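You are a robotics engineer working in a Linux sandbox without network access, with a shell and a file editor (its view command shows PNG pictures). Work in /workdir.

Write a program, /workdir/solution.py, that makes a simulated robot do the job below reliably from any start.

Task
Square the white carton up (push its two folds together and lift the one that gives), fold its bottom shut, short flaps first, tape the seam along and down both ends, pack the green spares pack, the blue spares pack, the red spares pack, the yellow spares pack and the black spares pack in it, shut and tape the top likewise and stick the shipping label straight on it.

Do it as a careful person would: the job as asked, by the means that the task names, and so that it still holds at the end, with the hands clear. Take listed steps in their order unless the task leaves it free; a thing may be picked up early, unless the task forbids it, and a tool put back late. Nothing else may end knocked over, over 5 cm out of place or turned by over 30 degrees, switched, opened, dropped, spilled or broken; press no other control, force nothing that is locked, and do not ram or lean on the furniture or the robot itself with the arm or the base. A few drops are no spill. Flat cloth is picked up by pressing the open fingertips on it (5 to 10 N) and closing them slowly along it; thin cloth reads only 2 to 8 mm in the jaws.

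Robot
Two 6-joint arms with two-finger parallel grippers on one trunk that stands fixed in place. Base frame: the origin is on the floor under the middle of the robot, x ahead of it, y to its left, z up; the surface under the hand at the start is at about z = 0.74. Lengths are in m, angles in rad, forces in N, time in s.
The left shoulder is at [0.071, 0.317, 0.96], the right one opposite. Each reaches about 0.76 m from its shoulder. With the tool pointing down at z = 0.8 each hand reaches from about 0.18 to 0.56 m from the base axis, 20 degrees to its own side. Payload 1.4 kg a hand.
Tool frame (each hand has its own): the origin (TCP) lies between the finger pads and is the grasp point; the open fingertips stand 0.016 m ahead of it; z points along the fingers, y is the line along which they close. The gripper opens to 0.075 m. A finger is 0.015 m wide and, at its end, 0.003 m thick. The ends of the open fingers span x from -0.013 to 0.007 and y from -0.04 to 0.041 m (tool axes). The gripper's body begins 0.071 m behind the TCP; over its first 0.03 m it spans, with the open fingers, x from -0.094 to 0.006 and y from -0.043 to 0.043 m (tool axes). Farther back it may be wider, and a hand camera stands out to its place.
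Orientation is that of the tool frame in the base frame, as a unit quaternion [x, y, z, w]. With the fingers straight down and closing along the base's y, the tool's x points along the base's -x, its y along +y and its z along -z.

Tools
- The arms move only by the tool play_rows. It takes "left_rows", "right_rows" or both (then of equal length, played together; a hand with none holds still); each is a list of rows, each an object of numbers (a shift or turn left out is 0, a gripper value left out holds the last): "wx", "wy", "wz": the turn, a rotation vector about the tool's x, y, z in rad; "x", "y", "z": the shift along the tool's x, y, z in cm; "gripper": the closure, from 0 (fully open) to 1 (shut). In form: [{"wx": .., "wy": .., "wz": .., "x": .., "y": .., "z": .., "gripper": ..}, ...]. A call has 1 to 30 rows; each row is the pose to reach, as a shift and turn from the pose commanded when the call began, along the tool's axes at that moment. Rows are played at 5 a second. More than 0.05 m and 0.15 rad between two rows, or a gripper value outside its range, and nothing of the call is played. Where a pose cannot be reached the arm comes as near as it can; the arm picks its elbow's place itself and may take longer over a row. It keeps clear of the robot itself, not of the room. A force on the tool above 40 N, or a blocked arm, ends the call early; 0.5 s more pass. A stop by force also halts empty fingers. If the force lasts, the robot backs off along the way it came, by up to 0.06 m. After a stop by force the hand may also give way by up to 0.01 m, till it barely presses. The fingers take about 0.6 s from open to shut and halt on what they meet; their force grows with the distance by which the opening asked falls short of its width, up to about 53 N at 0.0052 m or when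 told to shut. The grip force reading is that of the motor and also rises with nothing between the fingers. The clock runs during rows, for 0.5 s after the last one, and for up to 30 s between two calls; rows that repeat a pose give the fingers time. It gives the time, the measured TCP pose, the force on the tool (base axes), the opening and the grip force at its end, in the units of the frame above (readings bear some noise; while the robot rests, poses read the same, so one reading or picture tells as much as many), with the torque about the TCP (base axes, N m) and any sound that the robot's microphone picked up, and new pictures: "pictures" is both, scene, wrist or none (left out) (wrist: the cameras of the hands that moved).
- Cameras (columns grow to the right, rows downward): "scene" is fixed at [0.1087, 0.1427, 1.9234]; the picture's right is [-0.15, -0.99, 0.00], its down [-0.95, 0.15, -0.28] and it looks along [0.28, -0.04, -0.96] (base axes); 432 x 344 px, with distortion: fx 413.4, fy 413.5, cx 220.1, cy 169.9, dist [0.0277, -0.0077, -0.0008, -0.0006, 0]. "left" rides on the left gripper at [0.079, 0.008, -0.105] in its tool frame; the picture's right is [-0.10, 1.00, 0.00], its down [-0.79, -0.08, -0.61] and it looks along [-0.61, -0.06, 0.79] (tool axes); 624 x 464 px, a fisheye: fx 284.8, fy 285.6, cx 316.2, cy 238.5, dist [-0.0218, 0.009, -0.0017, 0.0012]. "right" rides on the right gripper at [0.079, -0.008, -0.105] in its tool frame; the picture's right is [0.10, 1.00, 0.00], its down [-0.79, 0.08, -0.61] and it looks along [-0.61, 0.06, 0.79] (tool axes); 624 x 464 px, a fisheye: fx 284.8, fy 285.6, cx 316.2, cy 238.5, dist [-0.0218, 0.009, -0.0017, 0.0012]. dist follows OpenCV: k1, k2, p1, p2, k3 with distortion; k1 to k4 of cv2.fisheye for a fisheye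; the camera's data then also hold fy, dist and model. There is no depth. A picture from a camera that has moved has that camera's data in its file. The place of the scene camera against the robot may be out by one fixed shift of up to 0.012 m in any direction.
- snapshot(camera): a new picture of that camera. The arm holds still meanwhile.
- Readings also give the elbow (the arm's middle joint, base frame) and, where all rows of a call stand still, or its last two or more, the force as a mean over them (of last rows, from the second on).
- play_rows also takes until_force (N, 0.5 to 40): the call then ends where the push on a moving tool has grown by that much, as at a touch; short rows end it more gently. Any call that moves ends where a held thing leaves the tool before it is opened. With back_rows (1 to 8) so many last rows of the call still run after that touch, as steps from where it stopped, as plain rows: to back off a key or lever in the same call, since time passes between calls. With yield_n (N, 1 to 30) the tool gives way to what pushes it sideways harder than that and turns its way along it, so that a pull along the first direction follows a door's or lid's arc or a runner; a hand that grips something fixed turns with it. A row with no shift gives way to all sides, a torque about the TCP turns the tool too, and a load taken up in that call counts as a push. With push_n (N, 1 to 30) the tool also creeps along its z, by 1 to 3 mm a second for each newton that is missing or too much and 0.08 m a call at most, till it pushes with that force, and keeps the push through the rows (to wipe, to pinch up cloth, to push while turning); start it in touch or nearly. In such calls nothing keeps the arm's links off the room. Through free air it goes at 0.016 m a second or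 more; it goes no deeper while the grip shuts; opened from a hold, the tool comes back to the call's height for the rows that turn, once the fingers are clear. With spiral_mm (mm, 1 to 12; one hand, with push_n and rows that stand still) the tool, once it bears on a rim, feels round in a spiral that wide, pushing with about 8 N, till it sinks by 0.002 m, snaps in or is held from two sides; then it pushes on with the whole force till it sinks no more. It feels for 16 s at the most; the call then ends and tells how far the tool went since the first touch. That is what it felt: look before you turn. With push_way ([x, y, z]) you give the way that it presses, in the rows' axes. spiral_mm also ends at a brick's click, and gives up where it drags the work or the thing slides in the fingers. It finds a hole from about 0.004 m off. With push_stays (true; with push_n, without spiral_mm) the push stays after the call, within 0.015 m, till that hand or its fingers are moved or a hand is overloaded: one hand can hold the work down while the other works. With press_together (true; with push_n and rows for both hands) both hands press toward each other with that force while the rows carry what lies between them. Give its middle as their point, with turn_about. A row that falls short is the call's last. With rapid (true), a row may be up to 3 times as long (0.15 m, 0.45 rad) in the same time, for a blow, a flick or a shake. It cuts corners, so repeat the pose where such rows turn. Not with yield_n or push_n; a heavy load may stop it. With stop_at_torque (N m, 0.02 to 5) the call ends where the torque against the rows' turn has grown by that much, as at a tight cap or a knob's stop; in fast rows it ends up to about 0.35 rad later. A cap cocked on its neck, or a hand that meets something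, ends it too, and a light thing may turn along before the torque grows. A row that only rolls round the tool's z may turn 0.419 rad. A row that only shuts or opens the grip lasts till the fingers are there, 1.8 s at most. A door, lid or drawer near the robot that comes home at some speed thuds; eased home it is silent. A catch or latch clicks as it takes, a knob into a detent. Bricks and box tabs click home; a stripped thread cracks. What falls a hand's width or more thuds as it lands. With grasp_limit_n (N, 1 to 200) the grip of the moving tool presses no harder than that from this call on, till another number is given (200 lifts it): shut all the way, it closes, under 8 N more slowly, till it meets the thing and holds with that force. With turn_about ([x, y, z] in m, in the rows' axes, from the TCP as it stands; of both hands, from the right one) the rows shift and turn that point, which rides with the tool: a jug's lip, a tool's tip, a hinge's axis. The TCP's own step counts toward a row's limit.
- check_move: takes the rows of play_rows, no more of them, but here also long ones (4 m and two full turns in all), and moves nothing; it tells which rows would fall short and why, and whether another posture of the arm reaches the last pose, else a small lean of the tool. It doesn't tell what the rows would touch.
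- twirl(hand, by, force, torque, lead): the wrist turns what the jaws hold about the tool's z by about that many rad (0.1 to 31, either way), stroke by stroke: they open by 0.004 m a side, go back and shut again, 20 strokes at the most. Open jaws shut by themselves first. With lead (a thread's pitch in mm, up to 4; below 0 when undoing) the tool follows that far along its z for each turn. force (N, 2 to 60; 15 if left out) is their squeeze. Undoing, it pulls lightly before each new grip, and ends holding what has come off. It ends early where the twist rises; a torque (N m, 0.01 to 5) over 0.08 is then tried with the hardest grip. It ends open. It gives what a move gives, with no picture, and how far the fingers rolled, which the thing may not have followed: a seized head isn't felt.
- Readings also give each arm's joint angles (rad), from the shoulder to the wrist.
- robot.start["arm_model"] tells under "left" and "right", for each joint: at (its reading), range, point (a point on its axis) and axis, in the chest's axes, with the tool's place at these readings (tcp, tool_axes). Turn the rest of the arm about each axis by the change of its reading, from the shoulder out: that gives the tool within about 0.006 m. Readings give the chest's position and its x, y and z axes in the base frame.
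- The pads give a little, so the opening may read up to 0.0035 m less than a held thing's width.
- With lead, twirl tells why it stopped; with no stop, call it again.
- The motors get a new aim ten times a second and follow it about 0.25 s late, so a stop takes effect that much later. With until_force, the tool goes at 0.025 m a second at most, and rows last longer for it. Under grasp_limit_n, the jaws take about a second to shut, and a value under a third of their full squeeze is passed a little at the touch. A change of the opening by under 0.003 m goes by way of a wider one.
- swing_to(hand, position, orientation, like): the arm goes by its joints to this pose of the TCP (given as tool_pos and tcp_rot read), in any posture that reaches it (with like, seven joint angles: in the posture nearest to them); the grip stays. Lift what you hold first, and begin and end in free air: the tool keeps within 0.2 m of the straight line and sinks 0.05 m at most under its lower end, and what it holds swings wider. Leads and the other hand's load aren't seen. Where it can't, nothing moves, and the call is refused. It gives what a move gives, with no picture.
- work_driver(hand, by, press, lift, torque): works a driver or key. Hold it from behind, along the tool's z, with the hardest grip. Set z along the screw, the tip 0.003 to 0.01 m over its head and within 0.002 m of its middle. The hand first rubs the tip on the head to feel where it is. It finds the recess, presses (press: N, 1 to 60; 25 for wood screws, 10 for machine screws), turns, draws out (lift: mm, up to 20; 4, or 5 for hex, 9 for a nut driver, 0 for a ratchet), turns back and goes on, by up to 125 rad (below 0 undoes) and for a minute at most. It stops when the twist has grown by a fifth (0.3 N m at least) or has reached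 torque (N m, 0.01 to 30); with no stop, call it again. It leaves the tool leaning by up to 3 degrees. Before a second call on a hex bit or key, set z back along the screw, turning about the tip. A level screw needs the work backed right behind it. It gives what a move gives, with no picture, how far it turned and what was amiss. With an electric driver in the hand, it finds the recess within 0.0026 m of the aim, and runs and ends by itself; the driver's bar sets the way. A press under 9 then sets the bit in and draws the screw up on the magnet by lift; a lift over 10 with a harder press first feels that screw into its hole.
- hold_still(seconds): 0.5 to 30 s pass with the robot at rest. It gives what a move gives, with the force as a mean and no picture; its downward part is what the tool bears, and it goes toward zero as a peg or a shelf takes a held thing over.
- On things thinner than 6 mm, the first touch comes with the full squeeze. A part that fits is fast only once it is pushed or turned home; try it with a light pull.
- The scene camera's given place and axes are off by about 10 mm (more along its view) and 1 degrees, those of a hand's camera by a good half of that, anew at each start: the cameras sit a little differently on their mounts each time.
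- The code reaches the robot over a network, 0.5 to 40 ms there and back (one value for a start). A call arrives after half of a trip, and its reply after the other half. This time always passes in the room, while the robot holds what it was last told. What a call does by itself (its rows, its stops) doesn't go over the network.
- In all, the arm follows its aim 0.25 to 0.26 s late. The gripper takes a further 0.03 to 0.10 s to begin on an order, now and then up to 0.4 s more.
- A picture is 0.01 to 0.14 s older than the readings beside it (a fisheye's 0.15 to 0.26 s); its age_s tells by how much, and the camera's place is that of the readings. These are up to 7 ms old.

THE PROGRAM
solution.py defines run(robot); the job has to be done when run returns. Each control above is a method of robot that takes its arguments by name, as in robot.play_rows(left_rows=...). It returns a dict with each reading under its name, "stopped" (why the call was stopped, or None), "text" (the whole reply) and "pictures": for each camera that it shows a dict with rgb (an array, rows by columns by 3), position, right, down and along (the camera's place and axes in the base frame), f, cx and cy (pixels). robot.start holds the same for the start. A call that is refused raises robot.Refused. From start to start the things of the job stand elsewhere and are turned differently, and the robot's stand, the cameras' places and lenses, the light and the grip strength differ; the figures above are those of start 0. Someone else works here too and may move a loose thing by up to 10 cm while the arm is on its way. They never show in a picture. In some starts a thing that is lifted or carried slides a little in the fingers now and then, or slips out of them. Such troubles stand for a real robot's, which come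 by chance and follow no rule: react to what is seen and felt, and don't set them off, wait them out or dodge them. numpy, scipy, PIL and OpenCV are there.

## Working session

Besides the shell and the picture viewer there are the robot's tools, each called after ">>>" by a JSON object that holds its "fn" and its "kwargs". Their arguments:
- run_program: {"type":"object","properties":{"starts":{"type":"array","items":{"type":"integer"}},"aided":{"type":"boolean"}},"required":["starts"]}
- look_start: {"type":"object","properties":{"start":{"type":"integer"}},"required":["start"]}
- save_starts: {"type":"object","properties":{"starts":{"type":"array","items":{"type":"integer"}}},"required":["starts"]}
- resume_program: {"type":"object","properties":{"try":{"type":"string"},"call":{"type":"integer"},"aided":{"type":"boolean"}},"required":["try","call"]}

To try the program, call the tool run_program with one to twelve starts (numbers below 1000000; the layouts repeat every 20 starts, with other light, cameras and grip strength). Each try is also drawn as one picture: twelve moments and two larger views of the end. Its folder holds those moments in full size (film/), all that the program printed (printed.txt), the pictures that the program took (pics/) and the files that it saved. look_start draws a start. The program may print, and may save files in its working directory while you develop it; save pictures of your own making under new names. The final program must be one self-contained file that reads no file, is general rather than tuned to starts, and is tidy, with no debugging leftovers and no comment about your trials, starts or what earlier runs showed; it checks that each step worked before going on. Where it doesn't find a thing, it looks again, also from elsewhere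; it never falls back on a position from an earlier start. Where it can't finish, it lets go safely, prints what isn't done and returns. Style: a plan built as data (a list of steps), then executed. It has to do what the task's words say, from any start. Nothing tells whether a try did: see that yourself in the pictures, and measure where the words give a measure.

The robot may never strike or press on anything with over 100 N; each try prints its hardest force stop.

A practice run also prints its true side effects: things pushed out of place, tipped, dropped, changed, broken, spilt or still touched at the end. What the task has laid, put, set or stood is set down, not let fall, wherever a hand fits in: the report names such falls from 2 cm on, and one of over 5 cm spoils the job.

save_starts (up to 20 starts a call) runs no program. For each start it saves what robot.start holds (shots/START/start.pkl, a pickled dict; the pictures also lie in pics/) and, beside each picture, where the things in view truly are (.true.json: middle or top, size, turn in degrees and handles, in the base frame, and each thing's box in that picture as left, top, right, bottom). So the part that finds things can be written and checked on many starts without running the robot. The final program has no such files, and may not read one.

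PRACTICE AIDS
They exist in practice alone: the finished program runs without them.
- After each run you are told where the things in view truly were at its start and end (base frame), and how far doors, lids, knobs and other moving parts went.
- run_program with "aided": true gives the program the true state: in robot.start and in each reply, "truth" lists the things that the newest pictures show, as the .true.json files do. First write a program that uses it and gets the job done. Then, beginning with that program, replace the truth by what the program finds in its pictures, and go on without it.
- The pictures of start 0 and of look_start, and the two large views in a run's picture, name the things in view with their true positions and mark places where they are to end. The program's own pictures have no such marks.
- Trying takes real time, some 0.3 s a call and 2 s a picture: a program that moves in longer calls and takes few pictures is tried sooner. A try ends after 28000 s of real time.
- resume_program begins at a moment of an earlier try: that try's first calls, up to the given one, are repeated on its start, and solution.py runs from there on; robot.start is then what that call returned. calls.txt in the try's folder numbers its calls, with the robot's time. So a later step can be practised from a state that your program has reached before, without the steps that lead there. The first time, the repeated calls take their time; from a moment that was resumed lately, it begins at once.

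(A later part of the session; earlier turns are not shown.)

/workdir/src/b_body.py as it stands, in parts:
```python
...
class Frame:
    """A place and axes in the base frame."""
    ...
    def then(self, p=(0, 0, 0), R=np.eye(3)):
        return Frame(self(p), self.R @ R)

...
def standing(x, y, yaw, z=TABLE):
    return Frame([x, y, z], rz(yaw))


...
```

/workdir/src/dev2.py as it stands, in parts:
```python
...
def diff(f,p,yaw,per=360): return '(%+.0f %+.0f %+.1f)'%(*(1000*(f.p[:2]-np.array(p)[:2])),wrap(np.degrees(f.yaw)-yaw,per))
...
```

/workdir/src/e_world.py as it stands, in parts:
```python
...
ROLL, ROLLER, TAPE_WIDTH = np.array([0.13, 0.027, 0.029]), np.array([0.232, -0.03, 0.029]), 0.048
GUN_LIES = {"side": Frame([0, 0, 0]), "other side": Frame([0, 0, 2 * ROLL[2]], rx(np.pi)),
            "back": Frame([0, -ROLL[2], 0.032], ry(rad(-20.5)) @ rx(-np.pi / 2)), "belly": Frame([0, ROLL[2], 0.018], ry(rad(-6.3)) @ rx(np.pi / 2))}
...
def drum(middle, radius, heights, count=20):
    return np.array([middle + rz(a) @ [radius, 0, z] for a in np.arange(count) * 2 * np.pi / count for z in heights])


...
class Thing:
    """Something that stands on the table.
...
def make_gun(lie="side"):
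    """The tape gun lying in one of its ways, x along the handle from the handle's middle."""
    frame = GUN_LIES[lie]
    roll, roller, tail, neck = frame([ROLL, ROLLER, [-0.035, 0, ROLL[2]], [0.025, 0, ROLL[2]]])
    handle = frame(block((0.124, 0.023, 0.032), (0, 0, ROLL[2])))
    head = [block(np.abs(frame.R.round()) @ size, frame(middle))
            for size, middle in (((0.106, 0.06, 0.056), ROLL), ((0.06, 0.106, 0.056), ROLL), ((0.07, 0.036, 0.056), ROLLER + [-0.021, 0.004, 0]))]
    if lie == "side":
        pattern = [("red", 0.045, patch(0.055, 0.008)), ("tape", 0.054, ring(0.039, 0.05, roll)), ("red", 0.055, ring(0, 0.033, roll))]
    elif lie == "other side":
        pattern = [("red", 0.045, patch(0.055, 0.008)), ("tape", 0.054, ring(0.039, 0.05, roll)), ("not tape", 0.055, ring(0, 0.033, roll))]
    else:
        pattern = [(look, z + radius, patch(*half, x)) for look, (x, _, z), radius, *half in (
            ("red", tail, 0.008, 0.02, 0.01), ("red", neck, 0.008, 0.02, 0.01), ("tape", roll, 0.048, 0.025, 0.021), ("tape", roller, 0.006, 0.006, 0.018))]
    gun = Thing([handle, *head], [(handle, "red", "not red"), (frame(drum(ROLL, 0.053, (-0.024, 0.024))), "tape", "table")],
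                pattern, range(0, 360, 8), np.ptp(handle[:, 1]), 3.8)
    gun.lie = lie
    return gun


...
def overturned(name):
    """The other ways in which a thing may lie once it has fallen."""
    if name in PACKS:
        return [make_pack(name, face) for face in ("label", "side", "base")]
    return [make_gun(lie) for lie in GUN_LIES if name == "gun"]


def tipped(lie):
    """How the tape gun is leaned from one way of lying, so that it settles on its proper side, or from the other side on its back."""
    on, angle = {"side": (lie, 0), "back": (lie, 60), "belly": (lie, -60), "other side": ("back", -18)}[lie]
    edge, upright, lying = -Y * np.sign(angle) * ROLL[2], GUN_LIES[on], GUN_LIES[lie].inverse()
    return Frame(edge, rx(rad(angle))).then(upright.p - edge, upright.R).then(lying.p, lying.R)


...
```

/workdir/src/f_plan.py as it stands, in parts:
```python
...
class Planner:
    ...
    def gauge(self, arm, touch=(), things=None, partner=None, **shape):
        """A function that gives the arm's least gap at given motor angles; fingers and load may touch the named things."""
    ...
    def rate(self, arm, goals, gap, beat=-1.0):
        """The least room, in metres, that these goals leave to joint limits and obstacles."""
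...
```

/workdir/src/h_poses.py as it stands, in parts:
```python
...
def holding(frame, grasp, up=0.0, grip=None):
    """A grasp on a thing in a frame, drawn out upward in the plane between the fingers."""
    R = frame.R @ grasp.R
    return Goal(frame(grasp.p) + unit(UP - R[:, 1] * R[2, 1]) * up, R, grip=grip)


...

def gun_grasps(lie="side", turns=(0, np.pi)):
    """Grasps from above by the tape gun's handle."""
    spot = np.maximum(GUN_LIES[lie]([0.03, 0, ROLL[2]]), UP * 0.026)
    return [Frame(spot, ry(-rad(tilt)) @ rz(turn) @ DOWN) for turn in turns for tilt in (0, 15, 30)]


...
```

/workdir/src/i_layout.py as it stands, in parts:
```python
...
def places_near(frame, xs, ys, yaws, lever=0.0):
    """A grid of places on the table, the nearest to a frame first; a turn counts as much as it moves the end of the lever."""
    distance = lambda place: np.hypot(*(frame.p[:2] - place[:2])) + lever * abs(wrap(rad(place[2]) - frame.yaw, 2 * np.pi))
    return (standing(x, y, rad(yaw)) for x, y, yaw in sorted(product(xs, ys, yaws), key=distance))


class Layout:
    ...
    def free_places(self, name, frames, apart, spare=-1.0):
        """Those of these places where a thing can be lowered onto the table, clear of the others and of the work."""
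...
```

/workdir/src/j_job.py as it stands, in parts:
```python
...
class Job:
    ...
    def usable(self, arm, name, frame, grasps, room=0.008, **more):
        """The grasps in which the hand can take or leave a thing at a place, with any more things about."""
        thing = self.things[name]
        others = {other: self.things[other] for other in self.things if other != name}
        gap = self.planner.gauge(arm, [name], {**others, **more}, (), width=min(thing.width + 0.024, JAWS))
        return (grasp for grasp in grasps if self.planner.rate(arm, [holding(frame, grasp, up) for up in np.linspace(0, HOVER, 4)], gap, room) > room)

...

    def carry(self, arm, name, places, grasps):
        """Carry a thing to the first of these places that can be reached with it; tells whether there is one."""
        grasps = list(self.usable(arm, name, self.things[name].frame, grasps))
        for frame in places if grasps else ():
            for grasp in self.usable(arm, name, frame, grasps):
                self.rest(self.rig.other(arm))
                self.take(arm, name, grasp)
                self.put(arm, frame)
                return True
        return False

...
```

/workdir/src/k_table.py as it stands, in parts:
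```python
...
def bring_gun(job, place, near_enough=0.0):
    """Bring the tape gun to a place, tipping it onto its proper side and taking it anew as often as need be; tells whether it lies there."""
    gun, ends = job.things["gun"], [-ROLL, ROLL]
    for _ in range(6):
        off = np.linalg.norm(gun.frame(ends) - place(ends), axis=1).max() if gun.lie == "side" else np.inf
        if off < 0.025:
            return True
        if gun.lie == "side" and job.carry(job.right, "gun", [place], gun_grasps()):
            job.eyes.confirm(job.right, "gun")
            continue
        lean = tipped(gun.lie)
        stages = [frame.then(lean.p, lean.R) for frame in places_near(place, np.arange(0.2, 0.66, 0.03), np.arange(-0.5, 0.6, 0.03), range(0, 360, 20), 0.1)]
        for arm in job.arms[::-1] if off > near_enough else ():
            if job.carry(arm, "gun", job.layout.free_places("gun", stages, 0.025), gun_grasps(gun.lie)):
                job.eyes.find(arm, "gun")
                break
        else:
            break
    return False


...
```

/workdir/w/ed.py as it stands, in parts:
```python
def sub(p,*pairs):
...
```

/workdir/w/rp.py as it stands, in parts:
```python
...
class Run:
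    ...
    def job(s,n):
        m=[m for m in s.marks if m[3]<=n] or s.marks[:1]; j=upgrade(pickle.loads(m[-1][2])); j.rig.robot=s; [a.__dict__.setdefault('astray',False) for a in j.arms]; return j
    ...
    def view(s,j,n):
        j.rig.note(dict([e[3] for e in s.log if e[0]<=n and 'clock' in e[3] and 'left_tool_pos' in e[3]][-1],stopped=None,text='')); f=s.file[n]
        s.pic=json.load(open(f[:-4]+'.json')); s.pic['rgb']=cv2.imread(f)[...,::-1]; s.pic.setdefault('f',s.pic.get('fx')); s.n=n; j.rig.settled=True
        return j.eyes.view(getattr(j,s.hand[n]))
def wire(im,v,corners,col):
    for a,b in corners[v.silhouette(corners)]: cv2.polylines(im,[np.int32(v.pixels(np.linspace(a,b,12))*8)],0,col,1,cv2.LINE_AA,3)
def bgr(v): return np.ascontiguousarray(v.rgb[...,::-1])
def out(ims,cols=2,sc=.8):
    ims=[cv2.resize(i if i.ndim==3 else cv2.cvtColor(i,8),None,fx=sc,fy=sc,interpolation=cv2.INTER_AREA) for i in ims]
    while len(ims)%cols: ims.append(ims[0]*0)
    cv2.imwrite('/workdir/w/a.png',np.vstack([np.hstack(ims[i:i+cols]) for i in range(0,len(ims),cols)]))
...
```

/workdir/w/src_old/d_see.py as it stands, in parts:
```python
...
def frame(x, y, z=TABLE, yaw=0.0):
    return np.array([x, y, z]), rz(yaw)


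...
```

```bash
cd /workdir; cat w/rp.py; cat w/gun.py; cat w/ed.py; cat src/d_see.py
```

```text
"""offline replay of a run's views"""
import sys; sys.path[:0]=['/workdir/src','/workdir/w']
from dev2 import *
import json
class Run:
    def __init__(s,name):
        s.d=d=sorted(glob.glob(f'/workdir/runs/{name}*'))[-1]; s.log=pickle.load(open(d+'/log.pkl','rb')); s.marks=pickle.load(open(d+'/job.pkl','rb'))
        snaps=[e for e in s.log if e[1]=='snapshot']; fs=sorted(glob.glob(d+'/pics/*.png'),key=lambda f:int(os.path.basename(f).split('_')[0]))[-len(snaps):]
        s.file={e[0]:f for e,f in zip(snaps,fs)}; s.hand={e[0]:e[2]['camera'] for e in snaps}
    def job(s,n):
        m=[m for m in s.marks if m[3]<=n] or s.marks[:1]; j=upgrade(pickle.loads(m[-1][2])); j.rig.robot=s; [a.__dict__.setdefault('astray',False) for a in j.arms]; return j
    def truth(s,n):
        class R: start={'truth':[t for e in s.log if e[0]<=n for t in e[3].get('truth',[])]}; Refused=None
        return {**s.marks[0][4],**Spy(R).T}
    def snapshot(s,camera): return {'pictures':{camera:s.pic}}
    def view(s,j,n):
        j.rig.note(dict([e[3] for e in s.log if e[0]<=n and 'clock' in e[3] and 'left_tool_pos' in e[3]][-1],stopped=None,text='')); f=s.file[n]
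        s.pic=json.load(open(f[:-4]+'.json')); s.pic['rgb']=cv2.imread(f)[...,::-1]; s.pic.setdefault('f',s.pic.get('fx')); s.n=n; j.rig.settled=True
        return j.eyes.view(getattr(j,s.hand[n]))
def wire(im,v,corners,col):
    for a,b in corners[v.silhouette(corners)]: cv2.polylines(im,[np.int32(v.pixels(np.linspace(a,b,12))*8)],0,col,1,cv2.LINE_AA,3)
def bgr(v): return np.ascontiguousarray(v.rgb[...,::-1])
def out(ims,cols=2,sc=.8):
    ims=[cv2.resize(i if i.ndim==3 else cv2.cvtColor(i,8),None,fx=sc,fy=sc,interpolation=cv2.INTER_AREA) for i in ims]
    while len(ims)%cols: ims.append(ims[0]*0)
    cv2.imwrite('/workdir/w/a.png',np.vstack([np.hstack(ims[i:i+cols]) for i in range(0,len(ims),cols)]))
def true_pack(T,c): p=make_pack(c); p.frame=standing(*T[c]['centre'][:2],rad(T[c]['yaw'])); return p
def showfit(j,V):
    ims=[]; C=j.carton
    filled=[corners_of(box,0.012) for name,thing in j.things.items() if name!='table' for box in thing.boxes()]
    tt=j.things["table"].frame(block([*2*(HALF_TABLE-.06),0]))
    for v in V:
        im=bgr(v); o=C.outlines[0]
        ins=v.within(C.frame(C.solids[0]))&v.clear; tn=v.maps['table'].astype(int)-v.maps['wall']
        if C.raised(): ins&=~v.cover(np.vstack(C.raised()))
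        bes=v.cover(tt)&v.cover(C.frame(resting((0.5,0.7,0.3))))&~v.cover(*filled)&v.clear
        im[(ins&(tn>100))>0]=(0,255,0); im[(bes&(tn<-150))>0]=(255,0,255)
        wire(im,v,C.frame(o[0]),(0,0,255)); e,r=v.edges(C.frame,o,6)
        for u in v.pixels(v.p+r@v.R.T): cv2.circle(im,np.int32(u+.5).tolist(),1,(255,255,0),-1)
        ims.append(im)
    return ims
from rp import *
R=Run(sys.argv[1]); last=None
for e in R.log:
    if int(sys.argv[2])<=e[0]<=int(sys.argv[3]) and 'right_tool_pos' in e[3]:
        T=R.truth(e[0]); t=T['red tape gun']; k=(t['centre'],T['inside']['top'])
        if k!=last: print(e[0],e[3]['clock'],e[3]['right_tool_pos'],e[3]['right_gripper_width'],t['centre'],t['yaw'],t.get('tilt'),t.get('foot_top_z'),t.get('handles'),T['inside']['top'],e[3].get('heard'))
        last=k
def sub(p,*pairs):
    p='/workdir/src/'+p+'.py' if '/' not in p else p
    s=open(p).read()
    for a,b in zip(pairs[::2],pairs[1::2]):
        if '...' in a and a not in s:
            h,t=a.split('...'); assert s.count(h)==1,(p,h,s.count(h)); i=s.index(h); j=s.index(t,i+len(h))+len(t) if t else len(s); s=s[:i]+b+s[j:]
        else:
            assert s.count(a)==1,(p,a,s.count(a)); s=s.replace(a,b)
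    open(p,'w').write(s)
from c_cam import *
from e_world import *

CELL = 0.003
GREENNESS, WARMTH = np.float32([-0.6, 1, -0.4]), np.float32([1, 0, -1])
CARD_TINT = np.float32([0.37, 0.25, 0.33])
HUES = {"red": (0, 24), "tape": (32, 16), "yellow": (49, 16), "green": (135, 40), "blue": (212, 30)}


def near(value, width):
    return np.clip(2 - 2 * np.abs(value) / width, 0, 1)


def ramp(value, zero, one):
    return np.clip((value - zero) / (one - zero), 0, 1)


def log_colours(rgb, blur):
    return np.log(cv2.GaussianBlur(rgb.astype(np.float32), (0, 0), blur) + 2)


def table_colour(camera):
    """The colour that the bare table has in this camera: the commonest pale green at table height."""
    seen = camera.sample(grid(np.arange(0.2, 0.7, 0.005), np.arange(-0.45, 0.6, 0.005), TABLE), log_colours(camera.rgb, 1.5)).reshape(-1, 3)
    seen = seen[(seen[:, 1] > np.log(60)) & (np.abs(seen @ WARMTH + 0.07) < 0.25)]
    counts, bins = np.histogram(seen @ GREENNESS, np.arange(0.08, 0.22, 0.005))
    like = np.abs(seen @ GREENNESS - bins[np.argmax(np.convolve(counts, np.ones(5), "same"))]) < 0.02
    return np.median(seen[like], 0)


class View(Camera):
    """A hand's picture with maps (0 to 255) of what looks like bare table, white card and so on, and of what is not hidden."""

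    def __init__(self, arm, picture, table):
        super().__init__(picture, *arm.camera(arm.q))
        self.arm, self.q = arm, arm.q
        self.log = log_colours(self.rgb, 0.7) - table
        tint = cv2.GaussianBlur(self.log, (0, 0), 0.8)
        green, warm, light = tint @ GREENNESS, tint @ WARMTH, tint[..., 1]
        hue, depth, value = cv2.split(cv2.cvtColor(np.exp(self.log - CARD_TINT), cv2.COLOR_RGB2HSV))
        maps = {look: near(wrap(hue - middle, 360), width) * ramp(depth, 0.27, 0.42) * ramp(value, 0.1, 0.18) for look, (middle, width) in HUES.items()}
        maps["table"] = ramp(green, -0.06, -0.02) * ramp(green, 0.105, 0.06) * near(warm, 0.2) * near(light + 0.2, 0.9)
        maps["wall"] = ramp(green, 0.005, -0.025) * ramp(green, -0.2, -0.16) * near(warm, 0.5) * ramp(light, -0.85, -0.6)
        maps["card"] = near(green + 0.115, 0.085) * near(warm - 0.03, 0.25) * ramp(light, -0.5, -0.3)
        maps["black"] = ramp(value, 0.5, 0.35) * ramp(depth, 0.5, 0.35) * (1 - maps["table"])
        maps["pale"] = ramp(value, 0.5, 0.7) * ramp(depth, 0.4, 0.25) * (1 - maps["table"])
        self.maps = {look: np.uint8(255 * share) for look, share in maps.items()}
        self.green, self.clear = green, cv2.erode(np.uint8(self.rgb.max(2) > 7), np.ones((3, 3)))

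    def map(self, look):
        return 255 - self.maps[look[4:]] if look.startswith("not ") else self.maps[look]

    def cover(self, *bodies):
        """A mask of the pixels that convex bodies, given by their corners, cover."""
        mask = np.zeros_like(self.clear)
        for corners in bodies:
            points = np.linspace(corners[:, None], corners, 9 if len(corners) < 50 else 4).reshape(-1, 3)
            sight = (points - self.p) @ self.R
            points = points[sight[:, 2] > 0.1 * np.linalg.norm(sight, axis=1)]
            if len(points) > 2:
                cv2.fillConvexPoly(mask, cv2.convexHull(self.pixels(points).astype(np.int32)), 1)
        return mask

    def hide(self, *bodies):
        self.clear &= ~self.cover(*bodies)

    def hide_balls(self, balls):
        for ball, distance in zip(balls, np.linalg.norm(balls[:, :3] - self.p, axis=1)):
            if (ball[:3] - self.p) @ self.R[:, 2] > 0.1 * distance:
                cv2.circle(self.clear, self.pixels(ball[:3]).astype(int).tolist(), int(self.f[0] * (ball[3] + 0.012) / distance), 0, -1)

    def shows(self, look, points):
        """How much each point of a grid looks like this (0 to 1), or nan where it is hidden."""
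        return np.where(self.sample(points, self.clear), self.sample(points, self.map(look)) / 255, np.nan)

    def silhouette(self, corners):
        """The pairs of corners that bound a convex body in this picture."""
        d = corners - self.p
        d /= np.linalg.norm(d, axis=1)[:, None]
        d = d @ axes(d.sum(0), self.R[:, 0] + self.R[:, 1] * 0.01)
        hull = cv2.convexHull((1000 * d[:, :2] / np.maximum(d[:, 2:], 0.02)).astype(np.float32), returnPoints=False)[:, 0]
        return np.c_[hull, np.roll(hull, -1)]

    def within(self, corners):
        """A mask of the pixels inside a convex body's silhouette, which the lens bends."""
        ends = corners[self.silhouette(corners)]
        rim = self.pixels(np.linspace(ends[:, 0], ends[:, 1], 12, axis=1).reshape(-1, 3))
        return cv2.fillPoly(np.zeros_like(self.clear), [rim.astype(np.int32)], 1) & self.cover(corners)

    def edges(self, frame, outline, reach):
        """Where the picture shows an outline: the edges' ends (in the frame's axes) and the rays to them (camera axes)."""
        corners, inside, outside = outline
        ends = corners[self.silhouette(frame(corners))]
        counts = np.round(np.linalg.norm(ends[:, 1] - ends[:, 0], axis=1) / 0.008).astype(int)
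        share = np.concatenate([(np.arange(n) + 1) / (n + 1) for n in counts])[:, None]
        ends = np.repeat(ends, counts, axis=0)
        a, b = frame(ends[:, 0]), frame(ends[:, 1])
        uv = self.pixels(a + share * (b - a))
        along = self.pixels(a + (share + 1e-3) * (b - a)) - uv
        normal = along[:, ::-1] * [1, -1] / np.linalg.norm(along, axis=1)[:, None]
        steps = np.arange(-reach, reach + 1.0)

        def across(image, offset):
            at = (uv[:, None] + normal[:, None] * (steps + offset)[:, None]).astype(np.float32)
            return cv2.remap(image, at[..., 0], at[..., 1], cv2.INTER_LINEAR).astype(float)

        inner, outer = (np.array([sum(across(self.map(look), side * k) for k in (2.5, 3.5, 5)) / 765 for look in (inside, outside)]) for side in (-1, 1))
        contrast = (inner[0] - outer[0] + outer[1] - inner[1]) / 2
        slope = np.linalg.norm(across(self.log, 0.7) - across(self.log, -0.7), axis=2)
        worth = (np.minimum(inner[0], outer[1]) > 0.45) * (contrast - 0.25) * np.sqrt(slope) * (1 - 0.3 * (steps / reach) ** 2) * across(self.clear, 0)
        if outside == "table":
            worth *= ramp(np.abs(sum(across(self.green, k) - across(self.green, -k) for k in (2.5, 4, 5.5))) / 3, 0.025, 0.06)
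        row, best = np.arange(len(uv)), np.argmax(worth[:, 1:-1], 1) + 1
        low, top, high = (slope[row, best + k] for k in (-1, 0, 1))
        found = (worth[row, best] > 0) & (top > 0.03)
        shift = steps[best] + np.clip(0.5 * (high - low) / np.maximum(2 * top - low - high, 1e-6), -1, 1)
        return ends[found], self.rays(uv + normal * shift[:, None])[found]


def search(views, pattern, low, high, yaws):
    """How well (0 to 1) the views show a pattern at the best place in an area, and that place."""
    pad = int(max(np.linalg.norm(points, axis=1).max() for *_, points in pattern) / CELL) + 2
    xs, ys = (a + CELL * np.arange(-pad, (b - a) / CELL + pad) for a, b in zip(low, high))
    layers = {}
    for height in {height for _, height, _ in pattern}:
        cells, looks = grid(xs, ys, TABLE + height), {look for look, level, _ in pattern if level == height}
        sums, weight = dict.fromkeys(looks, 0.003), 0.01
        for view in views:
            sight, uv = cells - view.p, view.pixels(cells).astype(np.float32)
            worth = cv2.remap(view.clear, uv, None, cv2.INTER_NEAREST) * np.minimum(0.285 * sight[..., 2] / np.sum(sight ** 2, -1), 1) ** 2
            sums = {look: sums[look] + worth / 255 * cv2.remap(view.map(look), uv, None, cv2.INTER_LINEAR) for look in looks}
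            weight = weight + worth
        layers.update({(look, height): np.float32(sums[look] / weight) for look in looks})
    best = -1, None
    for yaw in yaws:
        match = 1
        for look, height, points in pattern:
            kernel = np.zeros((2 * pad + 1,) * 2, np.float32)
            np.add.at(kernel, tuple(np.round(points @ rz(yaw).T / CELL + pad).astype(int).T[:2]), 1 / len(points))
            match = match * np.maximum(cv2.matchTemplate(layers[look, height], kernel, cv2.TM_CCORR), 0) ** (1 / len(pattern))
        i, j = np.unravel_index(np.argmax(match), match.shape)
        if match[i, j] > best[0]:
            best = match[i, j], standing(xs[i + pad], ys[j + pad], yaw)
    return best


def fit(views, things, reaches, extra=np.zeros(0), place_cameras=lambda extra: []):
    """Shift and turn things on the table, and with them any unknowns of the cameras, till their outlines match the views.

    place_cameras applies those unknowns and gives how unlikely they are. The result is, for each thing, how many points
    of its outline match.
    """
    start = np.array([[*thing.frame.p[:2], thing.frame.yaw] for thing in things])
    levels = np.array([thing.frame.p[2] for thing in things])
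    values = np.r_[start.ravel(), extra]
    for reach in reaches:
        found = [(i, k, *view.edges(thing.frame, outline, reach)) for i, view in enumerate(views) for k, thing in enumerate(things) for outline in thing.outlines]
        of_view, of_thing = (np.concatenate([np.full(len(item[3]), item[n]) for item in found]) for n in (0, 1))
        ends, rays = (np.concatenate([item[n] for item in found]) for n in (2, 3))

        def misses(values):
            x, y, yaw = values[:start.size].reshape(-1, 3)[of_thing].T[..., None]
            c, s = np.cos(yaw), np.sin(yaw)
            sight = np.stack([x + c * ends[..., 0] - s * ends[..., 1], y + s * ends[..., 0] + c * ends[..., 1], levels[of_thing, None] + ends[..., 2]], -1)
            sight -= np.array([view.p for view in views])[of_view, None]
            normal = np.cross(sight[:, 0], sight[:, 1])
            return 290 * np.einsum("ni,nij,nj->n", normal, np.array([view.R for view in views])[of_view], rays) / np.linalg.norm(normal, axis=1)

        def residuals(values, weights):
            doubts = place_cameras(values[start.size:])
            return np.r_[weights * misses(values), doubts, ((values[:start.size].reshape(-1, 3) - start) / [0.03, 0.03, 0.3]).ravel()]

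        for _ in range(4):
            weights = 0.5 / np.hypot(reach / 6, misses(values))
            r = residuals(values, weights)
            J = np.array([residuals(values + step, weights) - r for step in 1e-6 * np.eye(len(values))]).T / 1e-6
            values = values - np.linalg.solve(J.T @ J, J.T @ r)
            place_cameras(values[start.size:])
        for thing, place, level in zip(things, values[:start.size].reshape(-1, 3), levels):
            thing.frame = standing(*place, level)
    return np.bincount(of_thing, np.abs(misses(values)) < 2, len(things))
```

View /workdir/runs/106_start106/pics/342_left.png

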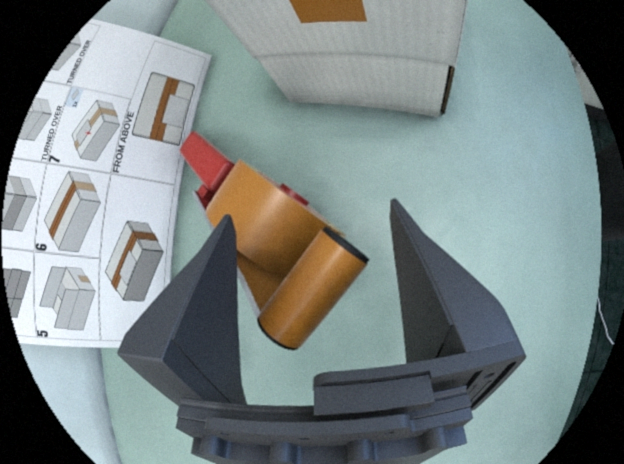

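```bash
cd /workdir/w; cat > gb.py <<'E'
from rp import *
R=Run('106_start106'); R0=Run('105_start106'); R.marks=R0.marks
j=R0.job(283); j.rig.robot=R
print(sorted(R.file))
ims=[]
for n in sorted(R.file)[2:6]:
    v=R.view(j,n); im=bgr(v)
    g=make_gun('back'); g.frame=standing(0.649,0.066,rad(148))
    for o in g.outlines: wire(im,v,g.frame(o[0]),(0,255,0))
    wire(im,v,g.frame(GUN_LIES['back'](drum(ROLLER,0.013,(-0.024,0.024)))),(0,255,0))
    g.frame=standing(0.629,0.082,rad(148))
    for o in g.outlines: wire(im,v,g.frame(o[0]),(255,0,0))
    ims.append(im)
out(ims,2,1)
E
python gb.py
```

```text
[287, 299, 304, 305, 311, 312, 318, 319]
```

View /workdir/w/a.png

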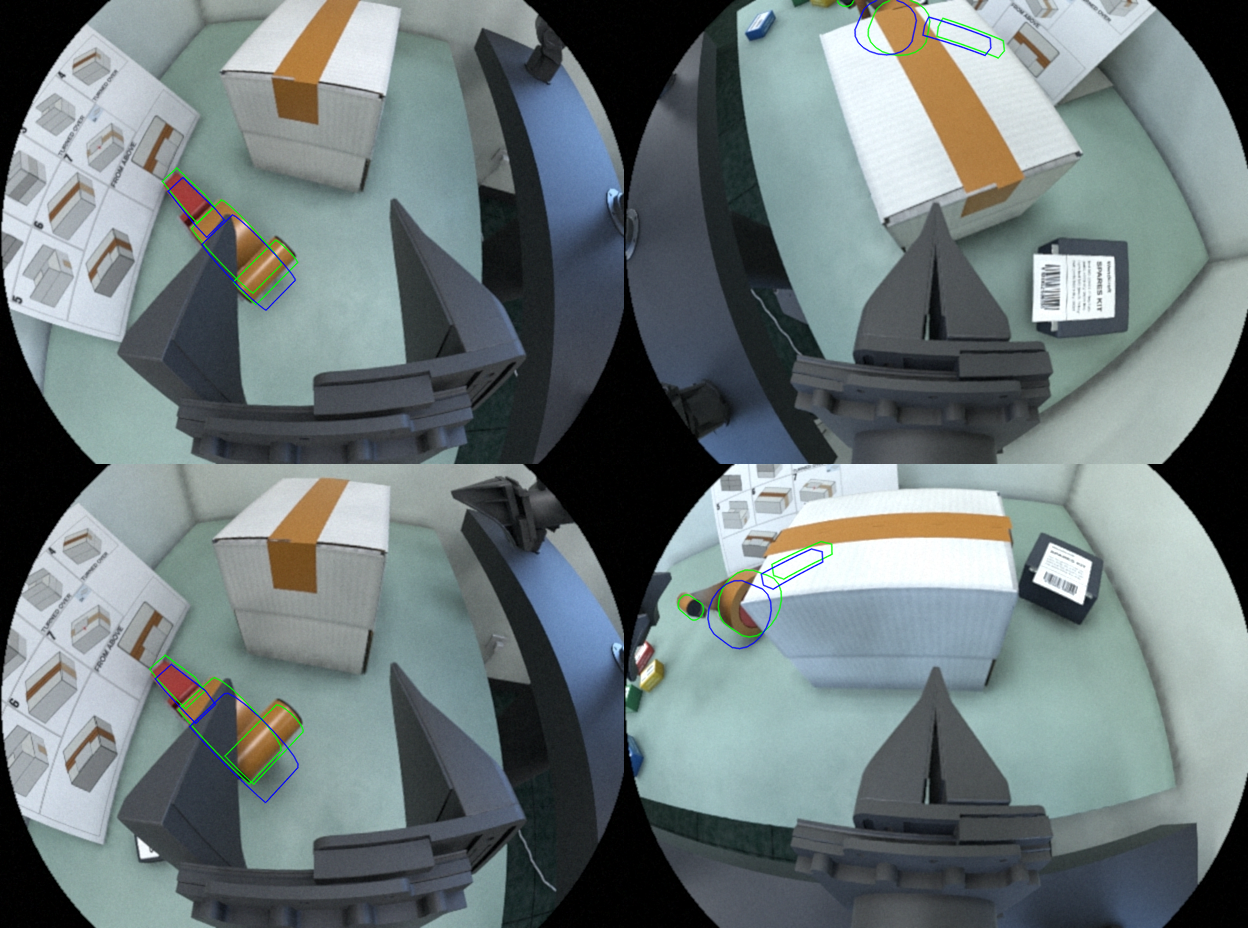

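```bash
cd /workdir/w; python - <<'E'
from ed import *
sub('e_world','''    gun = Thing([handle, *head], [(handle, "red", "not red"), (frame(drum(ROLL, 0.053, (-0.024, 0.024))), "tape", "table")],
                pattern, range(0, 360, 8), np.ptp(handle[:, 1]), 3.8)
''','''        tape = np.r_[tape, drum(ROLLER, 0.013, (-0.024, 0.024), 8)]
    gun = Thing([handle, *head], [(handle, "red", "not red"), (frame(tape), "tape", "table")], pattern, range(0, 360, 8), np.ptp(handle[:, 1]), 3.8)
''','''    if lie == "side":
        pattern = [("red", 0.045''','''    tape = drum(ROLL, 0.053, (-0.024, 0.024))
    if lie == "side":
        pattern = [("red", 0.045''')
E
cat > gb.py <<'E'
from rp import *
R=Run('106_start106'); R0=Run('105_start106'); R.marks=R0.marks
j=R0.job(283); j.rig.robot=R
for n in (299,304,311,318):
    v=R.view(j,n)
    for g in overturned('gun'):
        s=j.eyes.spot(g,[v],np.array([.5,-.1]),np.array([.75,.2]))
        print(n,g.lie,round(s,1),s and diff(g.frame,(0.649,0.066),148))
g=make_gun('back'); g.frame=standing(0.649,0.066,rad(148)); j.things['gun']=g
j.things['carton'].frame=standing(0.471,-0.123,rad(-6.5))
print(j.things['sheet'].frame.p)
for arm in j.arms:
  others={o:t for o,t in j.things.items() if o!='gun'}
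  gap=j.planner.gauge(arm,['gun'],others,(),width=0.056)
  for x in (0.03,0,-0.03):
    spot=np.maximum(GUN_LIES['back']([x,0,ROLL[2]]),UP*0.026)
    for turn in (0,np.pi):
        print(arm.hand,x,round(turn),[round(1000*j.planner.rate(arm,[holding(g.frame,Frame(spot,ry(-rad(t))@rz(turn)@DOWN),up) for up in np.linspace(0,HOVER,4)],gap)) for t in (-45,-30,-15,0,15)])
E
python gb.py; cat ../src/f_plan.py
```

```text
299 side 0 0
299 other side 5.6 (-32 +7 +17.8)
299 back 37.7 (+3 -0 +0.9)
299 belly 19.8 (-6 +6 +1.9)
304 side 6.7 (+2 +1 -20.1)
304 other side 7.0 (-19 +25 +168.3)
304 back 40.0 (+5 +2 +1.0)
304 belly 23.3 (-6 +6 +0.3)
311 side 0 0
311 other side 6.9 (-24 +28 +169.0)
311 back 31.4 (+5 +3 +2.6)
311 belly 11.8 (-8 +7 +0.1)
318 side 0 0
318 other side 4.3 (-34 +3 +22.9)
318 back 23.4 (+3 +2 +1.0)
318 belly 0 0
[0.685 0.097 0.74 ]
left 0.03 0 [-135, -131, -130, -131, -149]
left 0.03 3 [25, 3, -89, -188, -287]
left 0 0 [-136, -133, -132, -133, -191]
left 0 3 [7, -31, -128, -232, -336]
left -0.03 0 [-136, -133, -132, -133, -190]
left -0.03 3 [7, -30, -126, -230, -334]
right 0.03 0 [-119, -141, -170, -207, -250]
right 0.03 3 [-145, -182, -222, -267, -315]
right 0 0 [-122, -147, -179, -220, -268]
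right 0 3 [-151, -192, -237, -287, -340]
right -0.03 0 [-121, -145, -178, -218, -266]
right -0.03 3 [-150, -190, -235, -285, -338]
from b_rig import *
from e_world import *
from scipy.sparse.csgraph import dijkstra

LEVER = np.array([0.45, 0.45, 0.35, 0.25, 0.2, 0.12])
ROOMY, TIGHT = 0.025, -0.008
BENT_ELBOW = np.array([0, 0, 0.35, 0, 0, 0])
EASING = 0.05, 0.035, 0.022, 0.012, 0.005
UPPER_ARM, FINGERS, PALM_END = slice(8), slice(15, 35), 47


class Planner:
    """Finds poses and ways that are within reach and clear of the robot and of the things on the table."""

    def __init__(self, rig, things):
        self.rig, self.things = rig, things
        self.dice = np.random.default_rng(0)

    def outline(self, arm, q, strain=0.0, width=None, burden=None):
        """Balls that outline an arm, its hand and its load, and last the palm where the robot itself reckons it to be."""
        tool = np.r_[hand_balls(arm.width if width is None else width), arm.burden if burden is None else burden]
        limbs, palm = arm_balls(arm.hand, q + strain)
        return np.r_[limbs, Frame(*arm.pose(q)).balls(tool), palm]

    def posed(self, arm, goal=None, **shape):
        goal = goal or arm.goal
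        q = arm.motors(goal)[0]
        return self.outline(arm, q, arm.strain(q, goal), **shape)

    def gauge(self, arm, touch=(), things=None, partner=None, **shape):
        """A function that gives the arm's least gap at given motor angles; fingers and load may touch the named things."""
        things = self.things if things is None else things
        hard = np.array(TRUNK + [box for name, thing in things.items() if name not in touch for box in thing.boxes()])
        soft = np.array([box for name in touch if name in things for box in things[name].boxes()])
        if partner is None:
            partner = self.posed(self.rig.other(arm))

        def gap(q, strain=0.0):
            whole = self.outline(arm, q, strain, **shape)
            balls = whole[:-len(PALM)]
            body = np.delete(balls[:PALM_END], FINGERS, 0)[2:]
            above = balls[:, 2] - balls[:, 3] - TABLE
            least = min(box_gaps(balls[2:], hard).min(), above.min() + (ROOMY if touch else 0), above[FINGERS.stop:PALM_END].min(),
                        ball_gaps(balls[FINGERS.start:], balls[UPPER_ARM]).min() + 0.01, *(0.25 * np.linalg.norm((q - bad) * LEVER) for bad in arm.refused))
            if len(soft):
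                least = min(least, box_gaps(body, soft).min())
            return min(least, ball_gaps(whole, partner).min()) if len(partner) else least
        return gap

    def rate(self, arm, goals, gap, beat=-1.0):
        """The least room, in metres, that these goals leave to joint limits and obstacles."""
        least, angles = ROOMY, []
        for goal in goals:
            q, margin = arm.motors(goal)
            least = min(least, 0.15 * margin)
            if least <= beat:
                return least
            angles.append(q)
        for q, goal in zip(angles, goals):
            least = min(least, gap(q, arm.strain(q, goal) if goal.push.any() else 0.0))
            if least <= beat:
                break
        return least

    def best(self, arm, options, goals_for, beat=-1.0, enough=ROOMY, **scene):
        """The room left by the option whose goals leave the most, and that option; earlier ones are preferred."""
        gap, choice = self.gauge(arm, **scene), None
        for option in options:
            room = self.rate(arm, goals_for(*option), gap, beat + 0.001)
            if room > beat + 0.001:
                beat, choice = room, option
                if room >= enough - 0.001:
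                    break
        return beat, choice

    def choose(self, arm, what, options, goals_for, **scene):
        room, choice = self.best(arm, options, goals_for, TIGHT, **scene)
        if choice is None:
            raise Trouble(f"the {arm.hand} hand has no room to {what}")
        return choice

    def over_table(self, arm, q):
        """How far a carried thing is inside the part of the table on which it would stay if it fell."""
        if not arm.load:
            return ROOMY
        spot = self.things["table"].frame.local(Frame(*arm.pose(q))(arm.load[1]))
        return np.min(HALF_TABLE - np.abs(spot[:2])) - 0.06

    def route(self, arm, goal, **scene):
        """Goals that take the arm by its joints to a goal, round whatever is in the way and gently into a tight place."""
        clear = self.gauge(arm, width=max(arm.width, opening(goal.grip)) if goal.grip is not None else None, **scene)
        gap = lambda q: np.array([clear(q), self.over_table(arm, q)])
        ends = np.array([arm.motors(arm.goal)[0], arm.motors(goal)[0]])
        slack = np.array([gap(q) for q in ends])

        def free(q):
            wanted = slack + 10 * (room - 0.007) * np.linalg.norm((ends - q) * LEVER, axis=1, keepdims=True)
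            return np.all(gap(q) > np.minimum(room, wanted.min(0)) - [0.004, 0.004 + 3 * (ROOMY - room)])

        def passable(a, b):
            steps = np.linspace(a, b, 3 + int(np.linalg.norm((b - a) * LEVER) / 0.02))[1:-1]
            return all(map(free, steps[self.dice.permutation(len(steps))]))

        nodes, verdicts = list(ends), {}
        for count, room in ((0, ROOMY), (40, ROOMY), (80, ROOMY), (80, 0.018), (120, 0.012), (160, 0.008)):
            verdicts = {leg: True for leg in verdicts if verdicts[leg]}
            for scatter in self.dice.choice([0, 0.03, 0.03], count):
                end = (arm.goal, goal)[self.dice.integers(2)]
                shift = UP * self.dice.uniform(0, 0.2) - end.R[:, 2] * self.dice.uniform(0, 3 * scatter) + self.dice.normal(0, scatter, 3)
                q = arm.motors(end.but(shift))[0]
                q = q + self.dice.integers(2) * (self.dice.random(6) * (ends[self.dice.integers(2)] - q) + self.dice.normal(0, count / 300, 6))
                q = np.clip(q, Q_LOW + 0.08 + BENT_ELBOW, Q_HIGH - 0.08)
                if free(q) and np.allclose(arm.motors(Goal(*arm.pose(q)))[0], q):
                    nodes.append(q)
            cost = np.linalg.norm((np.array(nodes)[:, None] - nodes) * LEVER, axis=2) + 0.02
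            while True:
                for (i, j), verdict in verdicts.items():
                    cost[i, j] = cost[j, i] = cost[i, j] * verdict
                before = dijkstra(cost, indices=1, return_predecessors=True)[1]
                if before[0] < 0:
                    break
                path = [0]
                while path[-1] != 1:
                    leg = tuple(sorted((path[-1], before[path[-1]])))
                    if leg not in verdicts:
                        verdicts[leg] = passable(nodes[leg[0]], nodes[leg[1]])
                    if not verdicts[leg]:
                        break
                    path.append(before[path[-1]])
                else:
                    last = nodes[path[-2]] - ends[1]
                    length = np.linalg.norm(last * LEVER)
                    easing = [ends[1] + last * rest / length for rest in EASING if rest < length and slack[1, 0] < 0.018]
                    return [Goal(*arm.pose(q)) for q in [nodes[k] for k in path[1:-1]] + easing] + [goal]
        raise Trouble(f"the {arm.hand} hand finds no clear way to {goal.spot.round(3)}")

    def go(self, goals, rest=0, speed=0.22, **scene):
        """Take the arms to their goals through free air: together if that is clear, else one after the other."""
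        pace = dict(speed=speed, spin=0.72, by_joints=True, rest=rest)
        if len(goals) == 2:
            ways = {arm: self.route(arm, goal, partner=(), **scene) for arm, goal in goals.items()}
            legs = max(map(len, ways.values()))
            tracks = []
            for arm, way in ways.items():
                angles = [arm.motors(goal)[0] for goal in [arm.goal] + way + way[-1:] * (legs - len(way))]
                tracks.append([self.outline(arm, q) for a, b in zip(angles, angles[1:]) for q in np.linspace(a, b, 16)])
            gaps = [ball_gaps(*pair).min() for pair in zip(*tracks)]
            if min(gaps) > min(ROOMY, gaps[0], gaps[-1]) - 0.002:
                return self.rig.move(ways, **pace)
            if ball_gaps(tracks[0][-1], tracks[1][0]).min() < ball_gaps(tracks[0][0], tracks[1][-1]).min():
                goals = dict(reversed(goals.items()))
        for arm, goal in goals.items():
            self.rig.move({arm: self.route(arm, goal, **scene)}, **pace)

    def viewpoint(self, arm, target, distance, slope, swing, roll=0):
        """The goal that has the hand's camera look at a target, which shows a little above the fingers."""
        x, y = (target - arm_base(arm.hand))[:2]
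        sight = rz(np.arctan2(y, x) - arm.side * rad(swing)) @ ry(rad(slope)) @ axes(X, -Y) @ rz(arm.side * rad(roll))
        return Goal(target - sight[:, 2] * distance, sight @ rx(-0.25) @ arm.eye[1].T, arm.eye[0])

    def varied_views(self, arm, target, count):
        """Clear viewpoints that differ as much as may be in the joints, in an order that is short to travel."""
        gap = self.gauge(arm)
        goals = [self.viewpoint(arm, target, *option) for option in product((0.34, 0.42), (42, 55, 70), (-30, 0, 30, 60), (-80, -40, 0, 40, 80))]
        goals = [goal for goal in goals if self.rate(arm, [goal], gap, 0.02) > 0.02]
        angles = np.array([arm.motors(goal)[0] for goal in [arm.goal] + goals]) * [1, 1, 1, 1, 1.3, 0.8]
        apart = np.linalg.norm(angles[:, None] - angles, axis=2)
        chosen, tour = [0], [0]
        while len(chosen) <= count:
            chosen.append(np.argmax(apart[chosen].min(0)))
        while len(tour) < len(set(chosen)):
            tour.append(min(set(chosen) - set(tour), key=apart[tour[-1]].__getitem__))
        return [goals[k - 1] for k in tour[1:]]


def at_rest(arm, out=0.0):
    return Goal([0.27, (0.33 + out) * arm.side, 0.99], rz(-arm.side * 0.8) @ DOWN)
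```

```bash
cd /workdir/w; python - <<'E'
from ed import *
sub('h_poses','''    return [Frame(spot, ry(-rad(tilt)) @ rz(turn) @ DOWN) for turn in turns for tilt in (0, 15, 30)]''',
'''    return [Frame(spot, ry(-rad(tilt)) @ rz(turn) @ DOWN) for tilts in ((0, 15, 30), (-15, -30, -42)) for turn in (0, np.pi) for tilt in tilts]''',
'def gun_grasps(lie="side", turns=(0, np.pi)):','def gun_grasps(lie="side"):')
E
grep -n "gun_grasps" ../src/*.py; cat ../solution.py | head -5
```

```text
../src/h_poses.py:62:def gun_grasps(lie="side"):
../src/k_table.py:66:        if gun.lie == "side" and job.carry(job.right, "gun", [place], gun_grasps()):
../src/k_table.py:72:            if job.carry(arm, "gun", job.layout.free_places("gun", stages, 0.025), gun_grasps(gun.lie)):
../src/k_table.py:91:        if job.carry(arm, "gun", (frame for frame in job.layout.free_places("gun", places, apart, spare) if handy(frame, room)), gun_grasps()):
import sys; sys.path.insert(0,'/workdir/src')
from dev2 import *
DROPS=[(0.24,-0.04,-16),(-0.19,-0.03,10),(0.26,0.0,-40),(-0.2,0.03,20)]
def before(S,job):
    left,right=job.arms
```

>>> {"fn": "resume_program", "kwargs": {"try": "105_start106", "call": 283, "aided": true}}

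```text
start 106: the program ran to its end; ended at 673 s after 40 calls; force stops 0; side effects: none; picture: runs/107_start106/film.png
truly, at the start (base frame, m): white carton middle [0.393, 0.21, 0.742], turned -71.0 degrees; spares pack middle [0.58, 0.432, 0.76], turned -120.0 degrees; white carton inside top [0.351, 0.196, 0.828], turned -71.0 degrees; spares pack middle [0.3, 0.443, 0.756], turned -1.0 degrees; spares pack middle [0.515, 0.545, 0.753], turned -34.0 degrees; spares pack middle [0.441, 0.417, 0.755], turned 158.0 degrees; spares pack middle [0.621, 0.265, 0.752], turned 116.0 degrees; shipping label middle [0.532, -0.37, 0.815], turned -121.0 degrees; white carton back bottom flap middle [0.359, 0.019, 0.752], turned to 0.0 degrees (shut 90.0, open 0.0); white carton back wall middle [0.448, 0.049, 0.752], turned to 178.0 degrees (shut 90.0, open 0.0); white carton front bottom flap middle [0.304, 0.18, 0.742], turned to 0.0 degrees (shut 90.0, open 0.0); white carton left bottom flap middle [0.297, 0.214, 0.749], turned to 0.0 degrees (shut 90.0, open 0.0); white carton left wall middle [0.382, 0.243, 0.749], turned to 2.0 degrees (shut 90.0, open 0.0); red tape gun middle [0.414, -0.206, 0.769], turned 2.0 degrees; white carton left top flap middle [0.467, 0.272, 0.749], turned to 0.0 degrees (shut 90.0, open 0.0); white carton back top flap middle [0.537, 0.079, 0.752], turned to 0.0 degrees (shut 90.0, open 0.0)
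truly, at the end (base frame, m): white carton middle [0.377, -0.144, 0.876], turned -92.0 degrees; spares pack middle [0.403, 0.544, 0.76], turned -90.0 degrees; white carton inside top [0.464, -0.147, 0.921], turned -92.0 degrees; spares pack middle [0.279, 0.471, 0.756], turned 60.0 degrees; spares pack middle [0.515, 0.545, 0.753], turned -34.0 degrees; spares pack middle [0.454, 0.446, 0.755], turned 119.0 degrees; spares pack middle [0.621, 0.265, 0.752], turned 116.0 degrees; shipping label middle [0.532, -0.37, 0.815], turned -121.0 degrees; white carton front bottom flap middle [0.42, -0.146, 0.927], turned to 90.3 degrees (shut 90.0, open 0.0); red tape gun middle [0.476, 0.071, 0.767], turned 139.0 degrees; white carton left wall middle [0.468, -0.028, 0.876], turned to 88.3 degrees (shut 90.0, open 0.0); white carton right bottom flap middle [0.462, -0.228, 0.923], turned to 90.0 degrees (shut 90.0, open 0.0); white carton front top flap middle [0.377, -0.144, 0.783], turned to 0.1 degrees (shut 90.0, open 0.0); white carton right wall middle [0.46, -0.271, 0.876], turned to 88.3 degrees (shut 90.0, open 0.0); white carton left bottom flap middle [0.465, -0.071, 0.923], turned to 90.0 degrees (shut 90.0, open 0.0); white carton back bottom flap middle [0.507, -0.153, 0.927], turned to 90.0 degrees (shut 90.0, open 0.0)
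truly, parts that move: white carton back bottom flap turns from 90 (shut) to 0 (open) degrees: 0 at the start, 0 to 90 on the way, 90 at the end; white carton back wall turns from 90 (shut) to 0 (open) degrees: 178 at the start, 91.7 to 178 on the way, 91.7 at the end; white carton front bottom flap turns from 90 (shut) to 0 (open) degrees: 0 at the start, 0 to 90.3 on the way, 90.3 at the end; white carton left bottom flap turns from 90 (shut) to 0 (open) degrees: 0 at the start, 0 to 90 on the way, 90 at the end; white carton left wall turns from 90 (shut) to 0 (open) degrees: 2 at the start, 2 to 88.3 on the way, 88.3 at the end; white carton left top flap turns from 90 (shut) to 0 (open) degrees: 0 at the start, -0.1 to 0 on the way, -0.1 at the end; white carton back top flap turns from 90 (shut) to 0 (open) degrees: 0 at the start, 0 to 0 on the way, 0 at the end; white carton right bottom flap turns from 90 (shut) to 0 (open) degrees: 90 at the start, 90 to 90 on the way, 90 at the end
DROP (0.24, -0.04, -16)
302 found left [0.476, 0.071, 0.767] 139.0 176 [0.535, -0.003, 0.761] | ('other side', array([ 0.537, -0.003]), 139)
t 673.0 real 62
```

```bash
cd /workdir/w; cat > gb2.py <<'E'
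from rp import *
R0=Run('105_start106')
j=R0.job(283)
for lie,pl,cp_ in (('other side',(0.535,-0.003,139),(0.464,-0.147,-2)),('back',(0.649,0.066,148),(0.471,-0.123,-6.5))):
  g=make_gun(lie); g.frame=standing(*pl[:2],rad(pl[2])); j.things['gun']=g
  j.things['carton'].frame=standing(*cp_[:2],rad(cp_[2]))
  for arm in j.arms:
    others={o:t for o,t in j.things.items() if o!='gun'}
    gap=j.planner.gauge(arm,['gun'],others,(),width=g.width+0.024)
    print(lie,arm.hand,[round(1000*j.planner.rate(arm,[holding(g.frame,gr,up) for up in np.linspace(0,HOVER,4)],gap)) for gr in gun_grasps(lie)])
    gs=list(j.usable(arm,'gun',g.frame,gun_grasps(lie)))
    lean=tipped(lie); t=time.time()
    stages=[frame.then(lean.p, lean.R) for frame in places_near(j.gun_place, np.arange(0.2, 0.66, 0.03), np.arange(-0.5, 0.6, 0.03), range(0, 360, 20), 0.1)]
    if gs:
      fp=list(j.layout.free_places('gun',stages,0.025)); print(len(stages),len(fp),time.time()-t)
      ok=[f for f in fp if any(j.usable(arm,'gun',f,gs))]; print(len(ok),time.time()-t)
E
python gb2.py
```

```text
other side left [-137, -140, -143, -71, -159, -244, -136, -136, -138, -32, -25, -12]
other side right [-15, -34, -61, -42, -68, -97, -10, 5, 5, -34, -25, -12]
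back left [-131, -149, -249, -188, -287, -380, -130, -131, -134, -89, 3, 25]
10656 780 2.620352268218994
146 3.5236430168151855
back right [-207, -250, -301, -267, -315, -364, -170, -141, -123, -222, -182, -152]
```

```bash
cd /workdir/w; python - <<'E'
from ed import *
sub('j_job','''    def carry(self, arm, name, places, grasps):''','''    def carry(self, arm, name, places, grasps, room=0.008):''',
'''self.things[name].frame, grasps))
        for frame''','''self.things[name].frame, grasps, room))
        for frame''')
sub('k_table','''        for arm in job.arms[::-1] if off > near_enough else ():
            if job.carry(arm, "gun", job.layout.free_places("gun", stages, 0.025), gun_grasps(gun.lie)):''',
'''        for room, arm in product((0.008, 0), job.arms[::-1]) if off > near_enough else ():
            if job.carry(arm, "gun", job.layout.free_places("gun", stages, 0.025), gun_grasps(gun.lie), room):''')
E
```

```text
(no output)
```

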